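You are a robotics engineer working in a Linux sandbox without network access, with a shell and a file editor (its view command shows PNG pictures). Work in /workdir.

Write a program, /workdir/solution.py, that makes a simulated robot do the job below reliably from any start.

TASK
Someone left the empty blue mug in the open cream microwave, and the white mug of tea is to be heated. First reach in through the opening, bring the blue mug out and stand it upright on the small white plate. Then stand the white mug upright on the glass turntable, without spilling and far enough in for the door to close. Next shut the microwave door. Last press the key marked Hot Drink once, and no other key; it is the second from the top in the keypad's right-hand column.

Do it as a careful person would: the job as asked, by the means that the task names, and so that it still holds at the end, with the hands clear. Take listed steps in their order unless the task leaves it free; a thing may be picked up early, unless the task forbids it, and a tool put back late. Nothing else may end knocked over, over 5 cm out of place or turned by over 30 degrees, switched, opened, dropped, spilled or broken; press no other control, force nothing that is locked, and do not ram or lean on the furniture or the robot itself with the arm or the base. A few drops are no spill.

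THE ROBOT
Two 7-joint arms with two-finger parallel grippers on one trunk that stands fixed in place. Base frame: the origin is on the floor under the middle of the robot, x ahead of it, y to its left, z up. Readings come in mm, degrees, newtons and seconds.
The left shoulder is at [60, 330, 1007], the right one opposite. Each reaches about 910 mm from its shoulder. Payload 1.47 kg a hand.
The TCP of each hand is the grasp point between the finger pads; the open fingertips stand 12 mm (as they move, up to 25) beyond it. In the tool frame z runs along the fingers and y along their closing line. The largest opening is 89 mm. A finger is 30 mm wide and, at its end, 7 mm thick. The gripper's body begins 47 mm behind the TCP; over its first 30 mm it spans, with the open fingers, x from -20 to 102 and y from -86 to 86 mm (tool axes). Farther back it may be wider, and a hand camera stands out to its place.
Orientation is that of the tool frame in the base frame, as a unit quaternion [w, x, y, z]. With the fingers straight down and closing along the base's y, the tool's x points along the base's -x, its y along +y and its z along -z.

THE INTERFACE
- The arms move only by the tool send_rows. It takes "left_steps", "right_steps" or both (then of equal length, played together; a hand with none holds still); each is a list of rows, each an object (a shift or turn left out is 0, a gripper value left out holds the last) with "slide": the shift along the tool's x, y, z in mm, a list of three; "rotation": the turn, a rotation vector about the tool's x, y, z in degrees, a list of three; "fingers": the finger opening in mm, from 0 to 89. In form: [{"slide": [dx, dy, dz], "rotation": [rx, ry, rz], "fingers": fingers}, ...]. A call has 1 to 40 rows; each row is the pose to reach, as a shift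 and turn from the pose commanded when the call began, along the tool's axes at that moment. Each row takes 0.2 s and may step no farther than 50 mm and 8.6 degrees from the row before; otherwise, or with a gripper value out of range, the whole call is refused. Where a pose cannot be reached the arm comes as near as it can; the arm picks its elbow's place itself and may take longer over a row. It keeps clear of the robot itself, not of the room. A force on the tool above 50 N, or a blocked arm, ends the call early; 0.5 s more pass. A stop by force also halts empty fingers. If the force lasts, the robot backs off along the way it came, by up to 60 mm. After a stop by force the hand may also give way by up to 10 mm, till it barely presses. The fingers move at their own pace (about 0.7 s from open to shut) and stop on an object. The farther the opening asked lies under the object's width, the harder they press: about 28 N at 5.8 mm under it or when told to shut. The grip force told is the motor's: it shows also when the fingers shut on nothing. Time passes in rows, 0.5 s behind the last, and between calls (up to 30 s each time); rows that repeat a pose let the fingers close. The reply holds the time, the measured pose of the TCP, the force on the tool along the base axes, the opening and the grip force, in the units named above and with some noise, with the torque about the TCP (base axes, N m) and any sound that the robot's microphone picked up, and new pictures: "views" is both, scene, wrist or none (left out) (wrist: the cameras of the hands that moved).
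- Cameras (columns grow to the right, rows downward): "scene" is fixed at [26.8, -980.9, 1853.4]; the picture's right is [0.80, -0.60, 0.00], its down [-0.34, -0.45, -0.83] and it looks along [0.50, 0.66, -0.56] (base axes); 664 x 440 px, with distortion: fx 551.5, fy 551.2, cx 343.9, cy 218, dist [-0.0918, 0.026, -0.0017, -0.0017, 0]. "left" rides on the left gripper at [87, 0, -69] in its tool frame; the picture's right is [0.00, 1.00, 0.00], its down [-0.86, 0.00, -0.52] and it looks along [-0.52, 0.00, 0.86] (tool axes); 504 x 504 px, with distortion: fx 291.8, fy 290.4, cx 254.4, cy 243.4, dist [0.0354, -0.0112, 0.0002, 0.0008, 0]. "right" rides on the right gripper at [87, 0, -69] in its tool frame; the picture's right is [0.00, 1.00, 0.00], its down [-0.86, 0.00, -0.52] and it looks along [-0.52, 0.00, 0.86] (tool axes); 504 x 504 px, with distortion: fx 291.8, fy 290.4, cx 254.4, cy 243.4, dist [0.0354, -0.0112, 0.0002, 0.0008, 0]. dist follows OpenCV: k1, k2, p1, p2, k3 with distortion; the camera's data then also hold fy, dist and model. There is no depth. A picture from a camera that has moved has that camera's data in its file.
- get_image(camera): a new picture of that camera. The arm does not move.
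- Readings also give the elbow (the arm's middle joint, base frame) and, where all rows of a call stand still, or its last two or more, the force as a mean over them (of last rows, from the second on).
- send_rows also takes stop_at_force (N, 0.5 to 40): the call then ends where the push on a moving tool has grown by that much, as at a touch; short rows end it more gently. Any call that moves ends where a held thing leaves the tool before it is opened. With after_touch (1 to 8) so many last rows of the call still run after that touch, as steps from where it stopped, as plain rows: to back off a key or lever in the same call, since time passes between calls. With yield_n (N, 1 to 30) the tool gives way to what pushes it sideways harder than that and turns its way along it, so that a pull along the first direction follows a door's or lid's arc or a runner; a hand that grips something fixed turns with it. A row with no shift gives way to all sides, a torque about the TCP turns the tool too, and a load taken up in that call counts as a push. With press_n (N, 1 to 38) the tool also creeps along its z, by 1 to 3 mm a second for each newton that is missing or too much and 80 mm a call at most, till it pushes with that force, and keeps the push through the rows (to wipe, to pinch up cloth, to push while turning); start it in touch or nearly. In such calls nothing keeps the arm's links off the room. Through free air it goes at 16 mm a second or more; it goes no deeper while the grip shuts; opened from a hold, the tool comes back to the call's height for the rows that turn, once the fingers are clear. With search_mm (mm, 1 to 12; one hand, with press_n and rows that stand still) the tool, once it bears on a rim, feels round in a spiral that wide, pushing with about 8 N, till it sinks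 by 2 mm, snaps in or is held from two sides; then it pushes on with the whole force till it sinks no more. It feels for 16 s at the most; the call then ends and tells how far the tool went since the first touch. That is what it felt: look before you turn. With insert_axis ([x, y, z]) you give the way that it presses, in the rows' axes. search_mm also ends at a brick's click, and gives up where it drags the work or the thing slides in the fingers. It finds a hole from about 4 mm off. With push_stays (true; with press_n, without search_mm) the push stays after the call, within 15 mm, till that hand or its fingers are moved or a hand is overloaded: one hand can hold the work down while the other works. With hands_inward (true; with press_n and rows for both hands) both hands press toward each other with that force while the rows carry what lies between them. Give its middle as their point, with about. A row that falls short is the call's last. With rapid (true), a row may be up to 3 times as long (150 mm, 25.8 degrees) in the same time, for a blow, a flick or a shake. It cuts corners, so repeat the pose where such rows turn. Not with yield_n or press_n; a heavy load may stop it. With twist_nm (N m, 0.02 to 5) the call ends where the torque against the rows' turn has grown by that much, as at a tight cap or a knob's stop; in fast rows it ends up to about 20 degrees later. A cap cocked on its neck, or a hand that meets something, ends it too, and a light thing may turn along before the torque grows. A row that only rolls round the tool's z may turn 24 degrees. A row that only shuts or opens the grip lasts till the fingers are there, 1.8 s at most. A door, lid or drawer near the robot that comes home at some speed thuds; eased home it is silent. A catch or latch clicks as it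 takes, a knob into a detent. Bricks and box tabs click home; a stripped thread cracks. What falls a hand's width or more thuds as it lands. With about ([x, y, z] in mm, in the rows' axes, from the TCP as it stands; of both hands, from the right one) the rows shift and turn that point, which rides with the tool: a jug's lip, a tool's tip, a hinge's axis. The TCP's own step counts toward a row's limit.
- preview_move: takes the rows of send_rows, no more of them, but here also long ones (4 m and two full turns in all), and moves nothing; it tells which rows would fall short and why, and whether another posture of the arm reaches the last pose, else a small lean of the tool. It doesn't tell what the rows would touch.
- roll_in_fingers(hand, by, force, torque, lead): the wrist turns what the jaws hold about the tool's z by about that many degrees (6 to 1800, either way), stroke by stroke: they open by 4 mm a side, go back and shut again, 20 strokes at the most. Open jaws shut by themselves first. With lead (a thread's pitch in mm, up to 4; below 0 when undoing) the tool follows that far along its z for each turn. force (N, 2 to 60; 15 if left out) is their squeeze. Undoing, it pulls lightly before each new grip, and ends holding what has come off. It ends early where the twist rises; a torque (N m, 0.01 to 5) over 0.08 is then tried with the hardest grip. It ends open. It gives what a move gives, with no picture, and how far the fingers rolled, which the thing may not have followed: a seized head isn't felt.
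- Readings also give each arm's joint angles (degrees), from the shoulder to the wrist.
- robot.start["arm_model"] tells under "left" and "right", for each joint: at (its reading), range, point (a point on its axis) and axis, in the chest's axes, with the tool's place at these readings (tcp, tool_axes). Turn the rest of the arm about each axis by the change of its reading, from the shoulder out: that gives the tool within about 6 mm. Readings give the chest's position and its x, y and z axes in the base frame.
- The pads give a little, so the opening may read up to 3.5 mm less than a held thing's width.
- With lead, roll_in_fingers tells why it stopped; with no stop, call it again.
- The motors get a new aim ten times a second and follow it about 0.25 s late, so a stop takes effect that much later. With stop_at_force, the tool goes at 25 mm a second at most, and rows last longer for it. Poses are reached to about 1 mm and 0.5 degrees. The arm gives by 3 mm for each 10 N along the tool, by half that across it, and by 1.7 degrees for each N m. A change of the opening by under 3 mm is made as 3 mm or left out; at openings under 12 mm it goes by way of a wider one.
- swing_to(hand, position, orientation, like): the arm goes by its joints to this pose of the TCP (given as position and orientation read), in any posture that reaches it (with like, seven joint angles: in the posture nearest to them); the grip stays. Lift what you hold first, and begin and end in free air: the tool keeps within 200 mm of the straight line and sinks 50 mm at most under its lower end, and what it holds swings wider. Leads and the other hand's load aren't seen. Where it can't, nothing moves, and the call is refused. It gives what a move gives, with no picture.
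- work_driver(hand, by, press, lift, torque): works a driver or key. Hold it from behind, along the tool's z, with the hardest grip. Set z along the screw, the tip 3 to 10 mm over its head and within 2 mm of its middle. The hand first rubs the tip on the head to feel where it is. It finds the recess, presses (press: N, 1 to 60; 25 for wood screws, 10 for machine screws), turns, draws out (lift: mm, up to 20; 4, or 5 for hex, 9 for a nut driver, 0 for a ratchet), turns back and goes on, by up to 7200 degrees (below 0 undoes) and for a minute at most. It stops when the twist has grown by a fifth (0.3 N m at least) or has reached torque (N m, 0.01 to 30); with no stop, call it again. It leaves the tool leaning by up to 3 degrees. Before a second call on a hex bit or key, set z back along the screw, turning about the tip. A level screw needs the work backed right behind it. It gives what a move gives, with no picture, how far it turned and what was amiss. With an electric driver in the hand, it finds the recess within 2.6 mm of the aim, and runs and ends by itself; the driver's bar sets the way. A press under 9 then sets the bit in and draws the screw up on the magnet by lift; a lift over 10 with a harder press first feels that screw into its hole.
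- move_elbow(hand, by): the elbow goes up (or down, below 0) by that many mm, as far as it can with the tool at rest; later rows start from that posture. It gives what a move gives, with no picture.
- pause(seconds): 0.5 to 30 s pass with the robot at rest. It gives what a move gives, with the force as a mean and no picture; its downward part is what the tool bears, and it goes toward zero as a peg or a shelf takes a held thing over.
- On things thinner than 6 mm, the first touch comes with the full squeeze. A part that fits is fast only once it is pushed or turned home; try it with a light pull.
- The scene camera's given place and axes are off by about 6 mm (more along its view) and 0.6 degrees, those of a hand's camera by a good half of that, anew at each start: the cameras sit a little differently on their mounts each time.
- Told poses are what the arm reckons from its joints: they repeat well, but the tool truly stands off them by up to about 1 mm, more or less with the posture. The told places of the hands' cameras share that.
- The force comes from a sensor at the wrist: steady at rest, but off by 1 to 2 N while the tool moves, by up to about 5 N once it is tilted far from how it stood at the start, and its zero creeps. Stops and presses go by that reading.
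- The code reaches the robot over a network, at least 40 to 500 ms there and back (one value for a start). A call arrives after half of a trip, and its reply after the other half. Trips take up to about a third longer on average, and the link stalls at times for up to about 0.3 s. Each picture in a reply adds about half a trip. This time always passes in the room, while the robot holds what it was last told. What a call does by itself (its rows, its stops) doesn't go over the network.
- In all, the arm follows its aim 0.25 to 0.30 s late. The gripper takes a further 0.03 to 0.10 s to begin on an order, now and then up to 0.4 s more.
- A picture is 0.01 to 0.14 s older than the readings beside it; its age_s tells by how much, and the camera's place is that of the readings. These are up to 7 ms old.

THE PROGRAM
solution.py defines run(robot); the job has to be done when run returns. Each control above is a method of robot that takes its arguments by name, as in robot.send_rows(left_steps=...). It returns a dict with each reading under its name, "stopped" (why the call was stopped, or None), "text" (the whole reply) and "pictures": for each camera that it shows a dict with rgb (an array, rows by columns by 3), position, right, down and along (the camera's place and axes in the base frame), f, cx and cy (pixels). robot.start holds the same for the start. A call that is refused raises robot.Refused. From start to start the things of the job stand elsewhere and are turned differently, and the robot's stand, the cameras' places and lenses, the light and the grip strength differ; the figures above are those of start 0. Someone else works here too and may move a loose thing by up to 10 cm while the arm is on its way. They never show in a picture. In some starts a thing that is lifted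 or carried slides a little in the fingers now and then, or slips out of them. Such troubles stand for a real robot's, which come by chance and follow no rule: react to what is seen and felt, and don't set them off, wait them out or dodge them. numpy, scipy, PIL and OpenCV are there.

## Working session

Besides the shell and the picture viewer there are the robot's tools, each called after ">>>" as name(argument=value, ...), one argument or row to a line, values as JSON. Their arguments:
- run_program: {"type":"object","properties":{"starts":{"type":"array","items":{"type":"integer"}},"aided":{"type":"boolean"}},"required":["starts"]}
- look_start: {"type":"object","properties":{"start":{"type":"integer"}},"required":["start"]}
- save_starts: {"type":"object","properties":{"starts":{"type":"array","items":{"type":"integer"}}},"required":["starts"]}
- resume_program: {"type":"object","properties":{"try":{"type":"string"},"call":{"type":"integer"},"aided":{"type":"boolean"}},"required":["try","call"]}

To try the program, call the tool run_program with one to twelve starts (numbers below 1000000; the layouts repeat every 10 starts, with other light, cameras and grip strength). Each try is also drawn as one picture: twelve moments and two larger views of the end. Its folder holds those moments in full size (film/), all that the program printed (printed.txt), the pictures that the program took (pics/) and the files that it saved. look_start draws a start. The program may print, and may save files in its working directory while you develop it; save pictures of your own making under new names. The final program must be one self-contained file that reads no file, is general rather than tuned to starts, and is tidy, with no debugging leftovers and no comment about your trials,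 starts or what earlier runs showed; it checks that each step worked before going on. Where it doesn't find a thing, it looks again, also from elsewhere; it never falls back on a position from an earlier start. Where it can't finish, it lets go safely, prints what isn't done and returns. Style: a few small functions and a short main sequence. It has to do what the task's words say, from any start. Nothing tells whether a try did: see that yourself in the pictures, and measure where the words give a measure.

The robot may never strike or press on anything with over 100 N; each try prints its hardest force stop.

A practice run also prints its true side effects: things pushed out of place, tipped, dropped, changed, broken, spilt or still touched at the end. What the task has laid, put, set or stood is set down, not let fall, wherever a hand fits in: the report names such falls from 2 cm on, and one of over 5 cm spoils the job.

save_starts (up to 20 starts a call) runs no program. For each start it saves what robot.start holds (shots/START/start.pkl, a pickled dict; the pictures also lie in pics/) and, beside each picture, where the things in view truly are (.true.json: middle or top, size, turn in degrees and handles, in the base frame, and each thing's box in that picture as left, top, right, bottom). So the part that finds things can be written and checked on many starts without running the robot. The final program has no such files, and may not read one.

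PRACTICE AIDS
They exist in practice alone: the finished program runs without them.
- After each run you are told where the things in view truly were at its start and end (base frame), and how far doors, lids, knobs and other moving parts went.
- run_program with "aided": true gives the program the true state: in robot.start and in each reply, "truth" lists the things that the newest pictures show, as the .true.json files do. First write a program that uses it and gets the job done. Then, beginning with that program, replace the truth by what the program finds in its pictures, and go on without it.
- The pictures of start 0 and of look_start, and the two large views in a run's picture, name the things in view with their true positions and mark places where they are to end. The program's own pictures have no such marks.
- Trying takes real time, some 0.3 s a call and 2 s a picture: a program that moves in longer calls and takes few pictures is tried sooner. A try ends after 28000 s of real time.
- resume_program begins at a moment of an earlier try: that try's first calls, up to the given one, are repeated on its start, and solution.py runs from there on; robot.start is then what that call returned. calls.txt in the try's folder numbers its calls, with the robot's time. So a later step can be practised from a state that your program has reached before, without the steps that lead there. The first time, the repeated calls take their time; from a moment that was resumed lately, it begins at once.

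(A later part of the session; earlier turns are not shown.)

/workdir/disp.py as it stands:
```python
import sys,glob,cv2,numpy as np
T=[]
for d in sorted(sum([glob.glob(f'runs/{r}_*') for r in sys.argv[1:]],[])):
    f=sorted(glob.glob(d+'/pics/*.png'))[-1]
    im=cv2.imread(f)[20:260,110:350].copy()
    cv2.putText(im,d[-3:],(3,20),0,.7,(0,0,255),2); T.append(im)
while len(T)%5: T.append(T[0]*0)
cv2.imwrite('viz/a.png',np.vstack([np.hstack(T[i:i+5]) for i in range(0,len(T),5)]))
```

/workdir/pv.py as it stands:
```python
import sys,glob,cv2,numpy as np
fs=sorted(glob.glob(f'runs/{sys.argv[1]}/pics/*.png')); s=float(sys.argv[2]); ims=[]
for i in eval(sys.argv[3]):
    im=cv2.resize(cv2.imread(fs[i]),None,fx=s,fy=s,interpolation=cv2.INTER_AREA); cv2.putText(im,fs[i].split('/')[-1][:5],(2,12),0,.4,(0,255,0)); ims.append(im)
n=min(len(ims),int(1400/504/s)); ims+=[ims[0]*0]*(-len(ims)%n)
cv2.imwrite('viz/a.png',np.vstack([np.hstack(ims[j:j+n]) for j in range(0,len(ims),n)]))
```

>>> run_program(
  starts=[410,411,412,413,414,415,416,417,418,419],
)

```text
start 410: the program ran to its end; ended at 364 s after 161 calls; force stops 0; side effects: none; picture: runs/035_start410/film.png
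truly, at the start (base frame, mm): mug middle [813.0, 244.0, 996.0], turned -160.0 degrees; side plate middle [796.0, -323.0, 880.0], turned -83.0 degrees; mug middle [552.0, -201.0, 917.0], turned -118.0 degrees; microwave turntable top [892.0, 257.0, 948.0], turned -90.0 degrees; microwave door middle [537.0, 447.0, 1039.0], turned to 90.0 degrees (shut 0.0, open 100.0); hot drink key middle [714.0, -17.0, 1068.0], slid to -0.0 (shut 0.0, open 1.0); reheat key middle [714.0, -17.0, 1094.0], slid to -0.0 (shut 0.0, open 1.0); power level key middle [715.0, 20.0, 1096.0], slid to -0.0 (shut 0.0, open 1.0); three key middle [714.0, 6.0, 1076.0], slid to -0.0 (shut 0.0, open 1.0); two key middle [715.0, 20.0, 1076.0], slid to -0.0 (shut 0.0, open 1.0); one key middle [715.0, 34.0, 1076.0], slid to -0.0 (shut 0.0, open 1.0); six key middle [714.0, 6.0, 1056.0], slid to -0.0 (shut 0.0, open 1.0); soup key middle [714.0, -17.0, 1045.0], slid to -0.0 (shut 0.0, open 1.0); five key middle [715.0, 20.0, 1056.0], slid to -0.0 (shut 0.0, open 1.0); four key middle [715.0, 34.0, 1056.0], slid to -0.0 (shut 0.0, open 1.0); nine key middle [714.0, 6.0, 1035.0], slid to -0.0 (shut 0.0, open 1.0)
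truly, at the end (base frame, mm): mug middle [780.0, -313.0, 924.0], turned 151.0 degrees; side plate middle [796.0, -323.0, 880.0], turned -83.0 degrees; mug middle [870.0, 227.0, 996.0], turned -31.0 degrees; microwave door middle [738.0, 254.0, 1039.0], turned to 0.0 degrees (shut 0.0, open 100.0); hot drink key middle [714.0, -17.0, 1068.0], slid to -0.0 (shut 0.0, open 1.0)
truly, parts that move: microwave door turns from 0 (shut) to 100 (open) degrees: 90 at the start, -0 to 90 on the way, 0 at the end; hot drink key slides from 0 (shut) to 1 (open) mm: -0 at the start, -0 to -0 on the way, -0 at the end; reheat key slides from 0 (shut) to 1 (open) mm: -0 at the start, -0 to -0 on the way, -0 at the end; power level key slides from 0 (shut) to 1 (open) mm: -0 at the start, -0 to -0 on the way, -0 at the end; three key slides from 0 (shut) to 1 (open) mm: -0 at the start, -0 to -0 on the way, -0 at the end; two key slides from 0 (shut) to 1 (open) mm: -0 at the start, -0 to -0 on the way, -0 at the end; one key slides from 0 (shut) to 1 (open) mm: -0 at the start, -0 to -0 on the way, -0 at the end; six key slides from 0 (shut) to 1 (open) mm: -0 at the start, -0 to -0 on the way, -0 at the end

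start 411: the program ran to its end; ended at 372 s after 158 calls; force stops 0; side effects: none; picture: runs/035_start411/film.png
truly, at the start (base frame, mm): mug middle [763.0, 294.0, 996.0], turned -160.0 degrees; side plate middle [763.0, -216.0, 880.0], turned 73.0 degrees; mug middle [523.0, -188.0, 917.0], turned 126.0 degrees; microwave door middle [487.0, 497.0, 1039.0], turned to 90.0 degrees (shut 0.0, open 100.0); hot drink key middle [664.0, 33.0, 1068.0], slid to -0.0 (shut 0.0, open 1.0); reheat key middle [664.0, 33.0, 1094.0], slid to -0.0 (shut 0.0, open 1.0); power level key middle [665.0, 70.0, 1096.0], slid to -0.0 (shut 0.0, open 1.0); three key middle [664.0, 56.0, 1076.0], slid to -0.0 (shut 0.0, open 1.0); one key middle [665.0, 84.0, 1076.0], slid to -0.0 (shut 0.0, open 1.0); two key middle [665.0, 70.0, 1076.0], slid to -0.0 (shut 0.0, open 1.0); soup key middle [664.0, 33.0, 1045.0], slid to -0.0 (shut 0.0, open 1.0); six key middle [664.0, 56.0, 1056.0], slid to -0.0 (shut 0.0, open 1.0); four key middle [665.0, 84.0, 1056.0], slid to -0.0 (shut 0.0, open 1.0); five key middle [665.0, 70.0, 1056.0], slid to -0.0 (shut 0.0, open 1.0); baked potato key middle [664.0, 33.0, 1023.0], slid to -0.0 (shut 0.0, open 1.0); nine key middle [664.0, 56.0, 1035.0], slid to -0.0 (shut 0.0, open 1.0)
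truly, at the end (base frame, mm): mug middle [749.0, -206.0, 924.0], turned 139.0 degrees; side plate middle [763.0, -216.0, 880.0], turned 73.0 degrees; mug middle [823.0, 289.0, 996.0], turned 30.0 degrees; microwave turntable top [842.0, 307.0, 948.0], turned -90.0 degrees; microwave door middle [688.0, 304.0, 1039.0], turned to 0.0 degrees (shut 0.0, open 100.0); hot drink key middle [664.0, 33.0, 1068.0], slid to -0.0 (shut 0.0, open 1.0); left wall cupboard door middle [659.0, 325.0, 1758.0], turned to 0.0 degrees (shut 0.0, open 108.0)
truly, parts that move: microwave door turns from 0 (shut) to 100 (open) degrees: 90 at the start, -0 to 90 on the way, 0 at the end; hot drink key slides from 0 (shut) to 1 (open) mm: -0 at the start, -0 to -0 on the way, -0 at the end; reheat key slides from 0 (shut) to 1 (open) mm: -0 at the start, -0 to -0 on the way, -0 at the end; power level key slides from 0 (shut) to 1 (open) mm: -0 at the start, -0 to -0 on the way, -0 at the end; three key slides from 0 (shut) to 1 (open) mm: -0 at the start, -0 to -0 on the way, -0 at the end; one key slides from 0 (shut) to 1 (open) mm: -0 at the start, -0 to -0 on the way, -0 at the end; two key slides from 0 (shut) to 1 (open) mm: -0 at the start, -0 to -0 on the way, -0 at the end; soup key slides from 0 (shut) to 1 (open) mm: -0 at the start, -0 to -0 on the way, -0 at the end

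start 412: the program ran to its end; ended at 396 s after 167 calls; force stops 0; side effects: none; picture: runs/035_start412/film.png
truly, at the start (base frame, mm): mug middle [763.0, 294.0, 996.0], turned -160.0 degrees; side plate middle [801.0, -256.0, 880.0], turned 73.0 degrees; mug middle [552.0, -119.0, 917.0], turned 81.0 degrees; microwave turntable top [842.0, 307.0, 948.0], turned -90.0 degrees; microwave door middle [487.0, 497.0, 1039.0], turned to 90.0 degrees (shut 0.0, open 100.0); hot drink key middle [664.0, 33.0, 1068.0], slid to -0.0 (shut 0.0, open 1.0); reheat key middle [664.0, 33.0, 1094.0], slid to -0.0 (shut 0.0, open 1.0); power level key middle [665.0, 70.0, 1096.0], slid to -0.0 (shut 0.0, open 1.0); three key middle [664.0, 56.0, 1076.0], slid to -0.0 (shut 0.0, open 1.0); two key middle [665.0, 70.0, 1076.0], slid to -0.0 (shut 0.0, open 1.0); soup key middle [664.0, 33.0, 1045.0], slid to -0.0 (shut 0.0, open 1.0); six key middle [664.0, 56.0, 1056.0], slid to -0.0 (shut 0.0, open 1.0); one key middle [665.0, 84.0, 1076.0], slid to -0.0 (shut 0.0, open 1.0); five key middle [665.0, 70.0, 1056.0], slid to -0.0 (shut 0.0, open 1.0); nine key middle [664.0, 56.0, 1035.0], slid to -0.0 (shut 0.0, open 1.0); four key middle [665.0, 84.0, 1056.0], slid to -0.0 (shut 0.0, open 1.0)
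truly, at the end (base frame, mm): mug middle [786.0, -246.0, 924.0], turned 155.0 degrees; side plate middle [801.0, -256.0, 880.0], turned 73.0 degrees; mug middle [825.0, 284.0, 996.0], turned 0.0 degrees; microwave door middle [688.0, 304.0, 1039.0], turned to 0.0 degrees (shut 0.0, open 100.0); hot drink key middle [664.0, 33.0, 1068.0], slid to -0.0 (shut 0.0, open 1.0); left wall cupboard door middle [659.0, 325.0, 1758.0], turned to 0.0 degrees (shut 0.0, open 108.0)
truly, parts that move: microwave door turns from 0 (shut) to 100 (open) degrees: 90 at the start, -0 to 90 on the way, 0 at the end; hot drink key slides from 0 (shut) to 1 (open) mm: -0 at the start, -0 to -0 on the way, -0 at the end; reheat key slides from 0 (shut) to 1 (open) mm: -0 at the start, -0 to -0 on the way, -0 at the end; power level key slides from 0 (shut) to 1 (open) mm: -0 at the start, -0 to -0 on the way, -0 at the end; three key slides from 0 (shut) to 1 (open) mm: -0 at the start, -0 to -0 on the way, -0 at the end; two key slides from 0 (shut) to 1 (open) mm: -0 at the start, -0 to -0 on the way, -0 at the end; soup key slides from 0 (shut) to 1 (open) mm: -0 at the start, -0 to -0 on the way, -0 at the end; six key slides from 0 (shut) to 1 (open) mm: -0 at the start, -0 to -0 on the way, -0 at the end

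start 413: the program ran to its end; ended at 370 s after 168 calls; force stops 0; side effects: none; picture: runs/035_start413/film.png
truly, at the start (base frame, mm): mug middle [863.0, 294.0, 996.0], turned -160.0 degrees; side plate middle [830.0, -226.0, 880.0], turned -180.0 degrees; mug middle [610.0, -171.0, 917.0], turned 142.0 degrees; microwave door middle [587.0, 497.0, 1039.0], turned to 90.0 degrees (shut 0.0, open 100.0); hot drink key middle [764.0, 33.0, 1068.0], slid to -0.0 (shut 0.0, open 1.0)
truly, at the end (base frame, mm): mug middle [818.0, -217.0, 924.0], turned 150.0 degrees; side plate middle [830.0, -226.0, 880.0], turned -180.0 degrees; mug middle [921.0, 292.0, 996.0], turned 27.0 degrees; microwave door middle [788.0, 304.0, 1039.0], turned to 0.0 degrees (shut 0.0, open 100.0); hot drink key middle [764.0, 33.0, 1068.0], slid to -0.0 (shut 0.0, open 1.0)
truly, parts that move: microwave door turns from 0 (shut) to 100 (open) degrees: 90 at the start, -0 to 90 on the way, 0 at the end; hot drink key slides from 0 (shut) to 1 (open) mm: -0 at the start, -0 to -0 on the way, -0 at the end; one key slides from 0 (shut) to 1 (open) mm: -0 at the start, -0 to -0 on the way, -0 at the end; power level key slides from 0 (shut) to 1 (open) mm: -0 at the start, -0 to -0 on the way, -0 at the end; two key slides from 0 (shut) to 1 (open) mm: -0 at the start, -0 to -0 on the way, -0 at the end; four key slides from 0 (shut) to 1 (open) mm: -0 at the start, -0 to -0 on the way, -0 at the end; three key slides from 0 (shut) to 1 (open) mm: -0 at the start, -0 to -0 on the way, -0 at the end; five key slides from 0 (shut) to 1 (open) mm: -0 at the start, -0 to -0 on the way, -0 at the end

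start 414: the program ran to its end; ended at 435 s after 192 calls; force stops 0; side effects: none; picture: runs/035_start414/film.png
truly, at the start (base frame, mm): mug middle [763.0, 294.0, 996.0], turned -160.0 degrees; side plate middle [756.0, -203.0, 880.0], turned -8.0 degrees; mug middle [543.0, -115.0, 917.0], turned 148.0 degrees; microwave door middle [487.0, 497.0, 1039.0], turned to 90.0 degrees (shut 0.0, open 100.0); hot drink key middle [664.0, 33.0, 1068.0], slid to -0.0 (shut 0.0, open 1.0); reheat key middle [664.0, 33.0, 1094.0], slid to -0.0 (shut 0.0, open 1.0); power level key middle [665.0, 70.0, 1096.0], slid to -0.0 (shut 0.0, open 1.0); three key middle [664.0, 56.0, 1076.0], slid to -0.0 (shut 0.0, open 1.0); soup key middle [664.0, 33.0, 1045.0], slid to -0.0 (shut 0.0, open 1.0); two key middle [665.0, 70.0, 1076.0], slid to -0.0 (shut 0.0, open 1.0); six key middle [664.0, 56.0, 1056.0], slid to -0.0 (shut 0.0, open 1.0); one key middle [665.0, 84.0, 1076.0], slid to -0.0 (shut 0.0, open 1.0); five key middle [665.0, 70.0, 1056.0], slid to -0.0 (shut 0.0, open 1.0); baked potato key middle [664.0, 33.0, 1023.0], slid to -0.0 (shut 0.0, open 1.0); nine key middle [664.0, 56.0, 1035.0], slid to -0.0 (shut 0.0, open 1.0); four key middle [665.0, 84.0, 1056.0], slid to -0.0 (shut 0.0, open 1.0)
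truly, at the end (base frame, mm): mug middle [725.0, -207.0, 924.0], turned -171.0 degrees; side plate middle [756.0, -203.0, 880.0], turned -8.0 degrees; mug middle [820.0, 273.0, 996.0], turned -40.0 degrees; microwave door middle [688.0, 304.0, 1039.0], turned to 0.0 degrees (shut 0.0, open 100.0); hot drink key middle [664.0, 33.0, 1068.0], slid to -0.0 (shut 0.0, open 1.0); left wall cupboard door middle [659.0, 325.0, 1758.0], turned to 0.0 degrees (shut 0.0, open 108.0)
truly, parts that move: microwave door turns from 0 (shut) to 100 (open) degrees: 90 at the start, -0 to 90 on the way, 0 at the end; hot drink key slides from 0 (shut) to 1 (open) mm: -0 at the start, -0 to -0 on the way, -0 at the end; reheat key slides from 0 (shut) to 1 (open) mm: -0 at the start, -0 to -0 on the way, -0 at the end; power level key slides from 0 (shut) to 1 (open) mm: -0 at the start, -0 to -0 on the way, -0 at the end; three key slides from 0 (shut) to 1 (open) mm: -0 at the start, -0 to -0 on the way, -0 at the end; soup key slides from 0 (shut) to 1 (open) mm: -0 at the start, -0 to -0 on the way, -0 at the end; two key slides from 0 (shut) to 1 (open) mm: -0 at the start, -0 to -0 on the way, -0 at the end; six key slides from 0 (shut) to 1 (open) mm: -0 at the start, -0 to -0 on the way, -0 at the end

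start 415: the program ran to its end; ended at 445 s after 183 calls; force stops 0; side effects: none; picture: runs/035_start415/film.png
truly, at the start (base frame, mm): mug middle [863.0, 194.0, 996.0], turned -160.0 degrees; side plate middle [961.0, -299.0, 880.0], turned 107.0 degrees; mug middle [746.0, -202.0, 917.0], turned 77.0 degrees; microwave door middle [587.0, 397.0, 1039.0], turned to 90.0 degrees (shut 0.0, open 100.0); hot drink key middle [764.0, -67.0, 1068.0], slid to -0.0 (shut 0.0, open 1.0); reheat key middle [764.0, -67.0, 1094.0], slid to -0.0 (shut 0.0, open 1.0)
truly, at the end (base frame, mm): mug middle [945.0, -308.0, 924.0], turned -151.0 degrees; side plate middle [961.0, -299.0, 880.0], turned 107.0 degrees; mug middle [919.0, 193.0, 996.0], turned 41.0 degrees; microwave door middle [788.0, 204.0, 1039.0], turned to 0.0 degrees (shut 0.0, open 100.0); hot drink key middle [764.0, -67.0, 1068.0], slid to -0.0 (shut 0.0, open 1.0)
truly, parts that move: microwave door turns from 0 (shut) to 100 (open) degrees: 90 at the start, -0 to 90 on the way, 0 at the end; hot drink key slides from 0 (shut) to 1 (open) mm: -0 at the start, -0 to -0 on the way, -0 at the end; reheat key slides from 0 (shut) to 1 (open) mm: -0 at the start, -0 to -0 on the way, -0 at the end; power level key slides from 0 (shut) to 1 (open) mm: -0 at the start, -0 to -0 on the way, -0 at the end; three key slides from 0 (shut) to 1 (open) mm: -0 at the start, -0 to -0 on the way, -0 at the end; two key slides from 0 (shut) to 1 (open) mm: -0 at the start, -0 to -0 on the way, -0 at the end; one key slides from 0 (shut) to 1 (open) mm: -0 at the start, -0 to -0 on the way, -0 at the end; four key slides from 0 (shut) to 1 (open) mm: -0 at the start, -0 to -0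 on the way, -0 at the end

start 416: the program ran to its end; ended at 345 s after 155 calls; force stops 0; side effects: none; picture: runs/035_start416/film.png
truly, at the start (base frame, mm): mug middle [763.0, 194.0, 996.0], turned -160.0 degrees; side plate middle [943.0, -307.0, 880.0], turned 78.0 degrees; mug middle [580.0, -130.0, 917.0], turned -127.0 degrees; microwave door middle [487.0, 397.0, 1039.0], turned to 90.0 degrees (shut 0.0, open 100.0); hot drink key middle [664.0, -67.0, 1068.0], slid to -0.0 (shut 0.0, open 1.0); reheat key middle [664.0, -67.0, 1094.0], slid to -0.0 (shut 0.0, open 1.0); power level key middle [665.0, -30.0, 1096.0], slid to -0.0 (shut 0.0, open 1.0); three key middle [664.0, -44.0, 1076.0], slid to -0.0 (shut 0.0, open 1.0); two key middle [665.0, -30.0, 1076.0], slid to -0.0 (shut 0.0, open 1.0); one key middle [665.0, -16.0, 1076.0], slid to -0.0 (shut 0.0, open 1.0); six key middle [664.0, -44.0, 1056.0], slid to -0.0 (shut 0.0, open 1.0); soup key middle [664.0, -67.0, 1045.0], slid to -0.0 (shut 0.0, open 1.0); five key middle [665.0, -30.0, 1056.0], slid to -0.0 (shut 0.0, open 1.0); four key middle [665.0, -16.0, 1056.0], slid to -0.0 (shut 0.0, open 1.0); nine key middle [664.0, -44.0, 1035.0], slid to -0.0 (shut 0.0, open 1.0); baked potato key middle [664.0, -67.0, 1023.0], slid to -0.0 (shut 0.0, open 1.0)
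truly, at the end (base frame, mm): mug middle [924.0, -302.0, 924.0], turned 161.0 degrees; side plate middle [943.0, -307.0, 880.0], turned 78.0 degrees; mug middle [821.0, 183.0, 996.0], turned 9.0 degrees; microwave door middle [688.0, 204.0, 1039.0], turned to 0.0 degrees (shut 0.0, open 100.0); hot drink key middle [664.0, -67.0, 1068.0], slid to -0.0 (shut 0.0, open 1.0); left wall cupboard door middle [659.0, 225.0, 1758.0], turned to 0.0 degrees (shut 0.0, open 108.0)
truly, parts that move: microwave door turns from 0 (shut) to 100 (open) degrees: 90 at the start, -0 to 90 on the way, 0 at the end; hot drink key slides from 0 (shut) to 1 (open) mm: -0 at the start, -0 to -0 on the way, -0 at the end; reheat key slides from 0 (shut) to 1 (open) mm: -0 at the start, -0 to -0 on the way, -0 at the end; power level key slides from 0 (shut) to 1 (open) mm: -0 at the start, -0 to -0 on the way, -0 at the end; three key slides from 0 (shut) to 1 (open) mm: -0 at the start, -0 to -0 on the way, -0 at the end; two key slides from 0 (shut) to 1 (open) mm: -0 at the start, -0 to -0 on the way, -0 at the end; one key slides from 0 (shut) to 1 (open) mm: -0 at the start, -0 to -0 on the way, -0 at the end; six key slides from 0 (shut) to 1 (open) mm: -0 at the start, -0 to -0 on the way, -0 at the end

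start 417: the program ran to its end; ended at 499 s after 192 calls; force stops 0; side effects: none; picture: runs/035_start417/film.png
truly, at the start (base frame, mm): mug middle [863.0, 194.0, 996.0], turned -160.0 degrees; side plate middle [931.0, -291.0, 880.0], turned -130.0 degrees; mug middle [656.0, -118.0, 917.0], turned 146.0 degrees; microwave door middle [587.0, 397.0, 1039.0], turned to 90.0 degrees (shut 0.0, open 100.0); hot drink key middle [764.0, -67.0, 1068.0], slid to -0.0 (shut 0.0, open 1.0); reheat key middle [764.0, -67.0, 1094.0], slid to -0.0 (shut 0.0, open 1.0); power level key middle [765.0, -30.0, 1096.0], slid to -0.0 (shut 0.0, open 1.0); three key middle [764.0, -44.0, 1076.0], slid to -0.0 (shut 0.0, open 1.0); two key middle [765.0, -30.0, 1076.0], slid to -0.0 (shut 0.0, open 1.0); one key middle [765.0, -16.0, 1076.0], slid to -0.0 (shut 0.0, open 1.0); six key middle [764.0, -44.0, 1056.0], slid to -0.0 (shut 0.0, open 1.0); soup key middle [764.0, -67.0, 1045.0], slid to -0.0 (shut 0.0, open 1.0); five key middle [765.0, -30.0, 1056.0], slid to -0.0 (shut 0.0, open 1.0); four key middle [765.0, -16.0, 1056.0], slid to -0.0 (shut 0.0, open 1.0); nine key middle [764.0, -44.0, 1035.0], slid to -0.0 (shut 0.0, open 1.0); eight key middle [765.0, -30.0, 1035.0], slid to -0.0 (shut 0.0, open 1.0)
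truly, at the end (base frame, mm): mug middle [913.0, -294.0, 924.0], turned 179.0 degrees; side plate middle [931.0, -291.0, 880.0], turned -130.0 degrees; mug middle [921.0, 175.0, 996.0], turned -29.0 degrees; microwave door middle [788.0, 204.0, 1039.0], turned to 0.0 degrees (shut 0.0, open 100.0); hot drink key middle [764.0, -67.0, 1068.0], slid to -0.0 (shut 0.0, open 1.0)
truly, parts that move: microwave door turns from 0 (shut) to 100 (open) degrees: 90 at the start, -0 to 90 on the way, 0 at the end; hot drink key slides from 0 (shut) to 1 (open) mm: -0 at the start, -0 to -0 on the way, -0 at the end; reheat key slides from 0 (shut) to 1 (open) mm: -0 at the start, -0 to -0 on the way, -0 at the end; power level key slides from 0 (shut) to 1 (open) mm: -0 at the start, -0 to -0 on the way, -0 at the end; three key slides from 0 (shut) to 1 (open) mm: -0 at the start, -0 to -0 on the way, -0 at the end; two key slides from 0 (shut) to 1 (open) mm: -0 at the start, -0 to -0 on the way, -0 at the end; one key slides from 0 (shut) to 1 (open) mm: -0 at the start, -0 to -0 on the way, -0 at the end; six key slides from 0 (shut) to 1 (open) mm: -0 at the start, -0 to -0 on the way, -0 at the end
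Taking a new hold: the mug did not come up with the hand

start 418: the program ran to its end; ended at 290 s after 136 calls; force stops 0; side effects: none; picture: runs/035_start418/film.png
truly, at the start (base frame, mm): mug middle [473.0, 748.0, 996.0], turned -115.0 degrees; side plate middle [915.0, 371.0, 880.0], turned -114.0 degrees; mug middle [565.0, 324.0, 917.0], turned 113.0 degrees; microwave turntable top [520.0, 813.0, 948.0], turned -45.0 degrees; microwave door middle [134.0, 696.0, 1039.0], turned to 90.0 degrees (shut 0.0, open 100.0); hot drink key middle [587.0, 493.0, 1068.0], slid to -0.0 (shut 0.0, open 1.0); power level key middle [562.0, 520.0, 1096.0], slid to -0.0 (shut 0.0, open 1.0); one key middle [552.0, 530.0, 1076.0], slid to -0.0 (shut 0.0, open 1.0); two key middle [562.0, 520.0, 1076.0], slid to -0.0 (shut 0.0, open 1.0); three key middle [571.0, 510.0, 1076.0], slid to -0.0 (shut 0.0, open 1.0); reheat key middle [587.0, 493.0, 1094.0], slid to -0.0 (shut 0.0, open 1.0); four key middle [552.0, 530.0, 1056.0], slid to -0.0 (shut 0.0, open 1.0); five key middle [562.0, 520.0, 1056.0], slid to -0.0 (shut 0.0, open 1.0); six key middle [571.0, 510.0, 1056.0], slid to -0.0 (shut 0.0, open 1.0); seven key middle [552.0, 530.0, 1035.0], slid to -0.0 (shut 0.0, open 1.0); eight key middle [562.0, 520.0, 1035.0], slid to -0.0 (shut 0.0, open 1.0)
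truly, at the end (base frame, mm): mug middle [895.0, 362.0, 924.0], turned -154.0 degrees; side plate middle [915.0, 371.0, 880.0], turned -114.0 degrees; mug middle [494.0, 801.0, 996.0], turned 102.0 degrees; microwave door middle [412.0, 702.0, 1039.0], turned to 0.0 degrees (shut 0.0, open 100.0); hot drink key middle [587.0, 493.0, 1068.0], slid to -0.0 (shut 0.0, open 1.0); power level key middle [562.0, 520.0, 1096.0], slid to -0.0 (shut 0.0, open 1.0); reheat key middle [587.0, 493.0, 1094.0], slid to -0.0 (shut 0.0, open 1.0); three key middle [571.0, 510.0, 1076.0], slid to -0.0 (shut 0.0, open 1.0); two key middle [562.0, 520.0, 1076.0], slid to -0.0 (shut 0.0, open 1.0); one key middle [552.0, 530.0, 1076.0], slid to -0.0 (shut 0.0, open 1.0); six key middle [571.0, 510.0, 1056.0], slid to -0.0 (shut 0.0, open 1.0); five key middle [562.0, 520.0, 1056.0], slid to -0.0 (shut 0.0, open 1.0); four key middle [552.0, 530.0, 1056.0], slid to -0.0 (shut 0.0, open 1.0); soup key middle [587.0, 493.0, 1045.0], slid to -0.0 (shut 0.0, open 1.0); nine key middle [571.0, 510.0, 1035.0], slid to -0.0 (shut 0.0, open 1.0); eight key middle [562.0, 520.0, 1035.0], slid to -0.0 (shut 0.0, open 1.0)
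truly, parts that move: microwave door turns from 0 (shut) to 100 (open) degrees: 90 at the start, -0 to 90 on the way, 0 at the end; hot drink key slides from 0 (shut) to 1 (open) mm: -0 at the start, -0 to -0 on the way, -0 at the end; power level key slides from 0 (shut) to 1 (open) mm: -0 at the start, -0 to -0 on the way, -0 at the end; one key slides from 0 (shut) to 1 (open) mm: -0 at the start, -0 to -0 on the way, -0 at the end; two key slides from 0 (shut) to 1 (open) mm: -0 at the start, -0 to -0 on the way, -0 at the end; three key slides from 0 (shut) to 1 (open) mm: -0 at the start, -0 to -0 on the way, -0 at the end; reheat key slides from 0 (shut) to 1 (open) mm: -0 at the start, -0 to -0 on the way, -0 at the end; four key slides from 0 (shut) to 1 (open) mm: -0 at the start, -0 to -0 on the way, -0 at the end

start 419: the program ran to its end; ended at 350 s after 150 calls; force stops 0; side effects: none; picture: runs/035_start419/film.png
truly, at the start (base frame, mm): mug middle [763.0, 294.0, 996.0], turned -160.0 degrees; side plate middle [935.0, -266.0, 880.0], turned -176.0 degrees; mug middle [574.0, -90.0, 917.0], turned -97.0 degrees; microwave door middle [487.0, 497.0, 1039.0], turned to 90.0 degrees (shut 0.0, open 100.0); hot drink key middle [664.0, 33.0, 1068.0], slid to -0.0 (shut 0.0, open 1.0); one key middle [665.0, 84.0, 1076.0], slid to -0.0 (shut 0.0, open 1.0); power level key middle [665.0, 70.0, 1096.0], slid to -0.0 (shut 0.0, open 1.0); reheat key middle [664.0, 33.0, 1094.0], slid to -0.0 (shut 0.0, open 1.0); four key middle [665.0, 84.0, 1056.0], slid to -0.0 (shut 0.0, open 1.0); two key middle [665.0, 70.0, 1076.0], slid to -0.0 (shut 0.0, open 1.0); three key middle [664.0, 56.0, 1076.0], slid to -0.0 (shut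 0.0, open 1.0); five key middle [665.0, 70.0, 1056.0], slid to -0.0 (shut 0.0, open 1.0); soup key middle [664.0, 33.0, 1045.0], slid to -0.0 (shut 0.0, open 1.0); seven key middle [665.0, 84.0, 1035.0], slid to -0.0 (shut 0.0, open 1.0); six key middle [664.0, 56.0, 1056.0], slid to -0.0 (shut 0.0, open 1.0); eight key middle [665.0, 70.0, 1035.0], slid to -0.0 (shut 0.0, open 1.0)
truly, at the end (base frame, mm): mug middle [914.0, -266.0, 924.0], turned 170.0 degrees; side plate middle [935.0, -266.0, 880.0], turned -176.0 degrees; mug middle [824.0, 281.0, 996.0], turned -1.0 degrees; microwave door middle [688.0, 304.0, 1039.0], turned to 0.0 degrees (shut 0.0, open 100.0); hot drink key middle [664.0, 33.0, 1068.0], slid to -0.0 (shut 0.0, open 1.0); left wall cupboard door middle [659.0, 325.0, 1758.0], turned to 0.0 degrees (shut 0.0, open 108.0)
truly, parts that move: microwave door turns from 0 (shut) to 100 (open) degrees: 90 at the start, -0 to 90 on the way, 0 at the end; hot drink key slides from 0 (shut) to 1 (open) mm: -0 at the start, -0 to -0 on the way, -0 at the end; one key slides from 0 (shut) to 1 (open) mm: -0 at the start, -0 to -0 on the way, -0 at the end; power level key slides from 0 (shut) to 1 (open) mm: -0 at the start, -0 to -0 on the way, -0 at the end; reheat key slides from 0 (shut) to 1 (open) mm: -0 at the start, -0 to -0 on the way, -0 at the end; four key slides from 0 (shut) to 1 (open) mm: -0 at the start, -0 to -0 on the way, -0 at the end; two key slides from 0 (shut) to 1 (open) mm: -0 at the start, -0 to -0 on the way, -0 at the end; three key slides from 0 (shut) to 1 (open) mm: -0 at the start, -0 to -0 on the way, -0 at the end
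```

```bash
cd /workdir && cp solution.py final_v3.py && rm -f viz/a.png && python disp.py 035 && cp viz/a.png viz/b.png && rm viz/a.png && python pv.py 035_start414 0.28 "range(10,50)"
```

```text
(no output)
```

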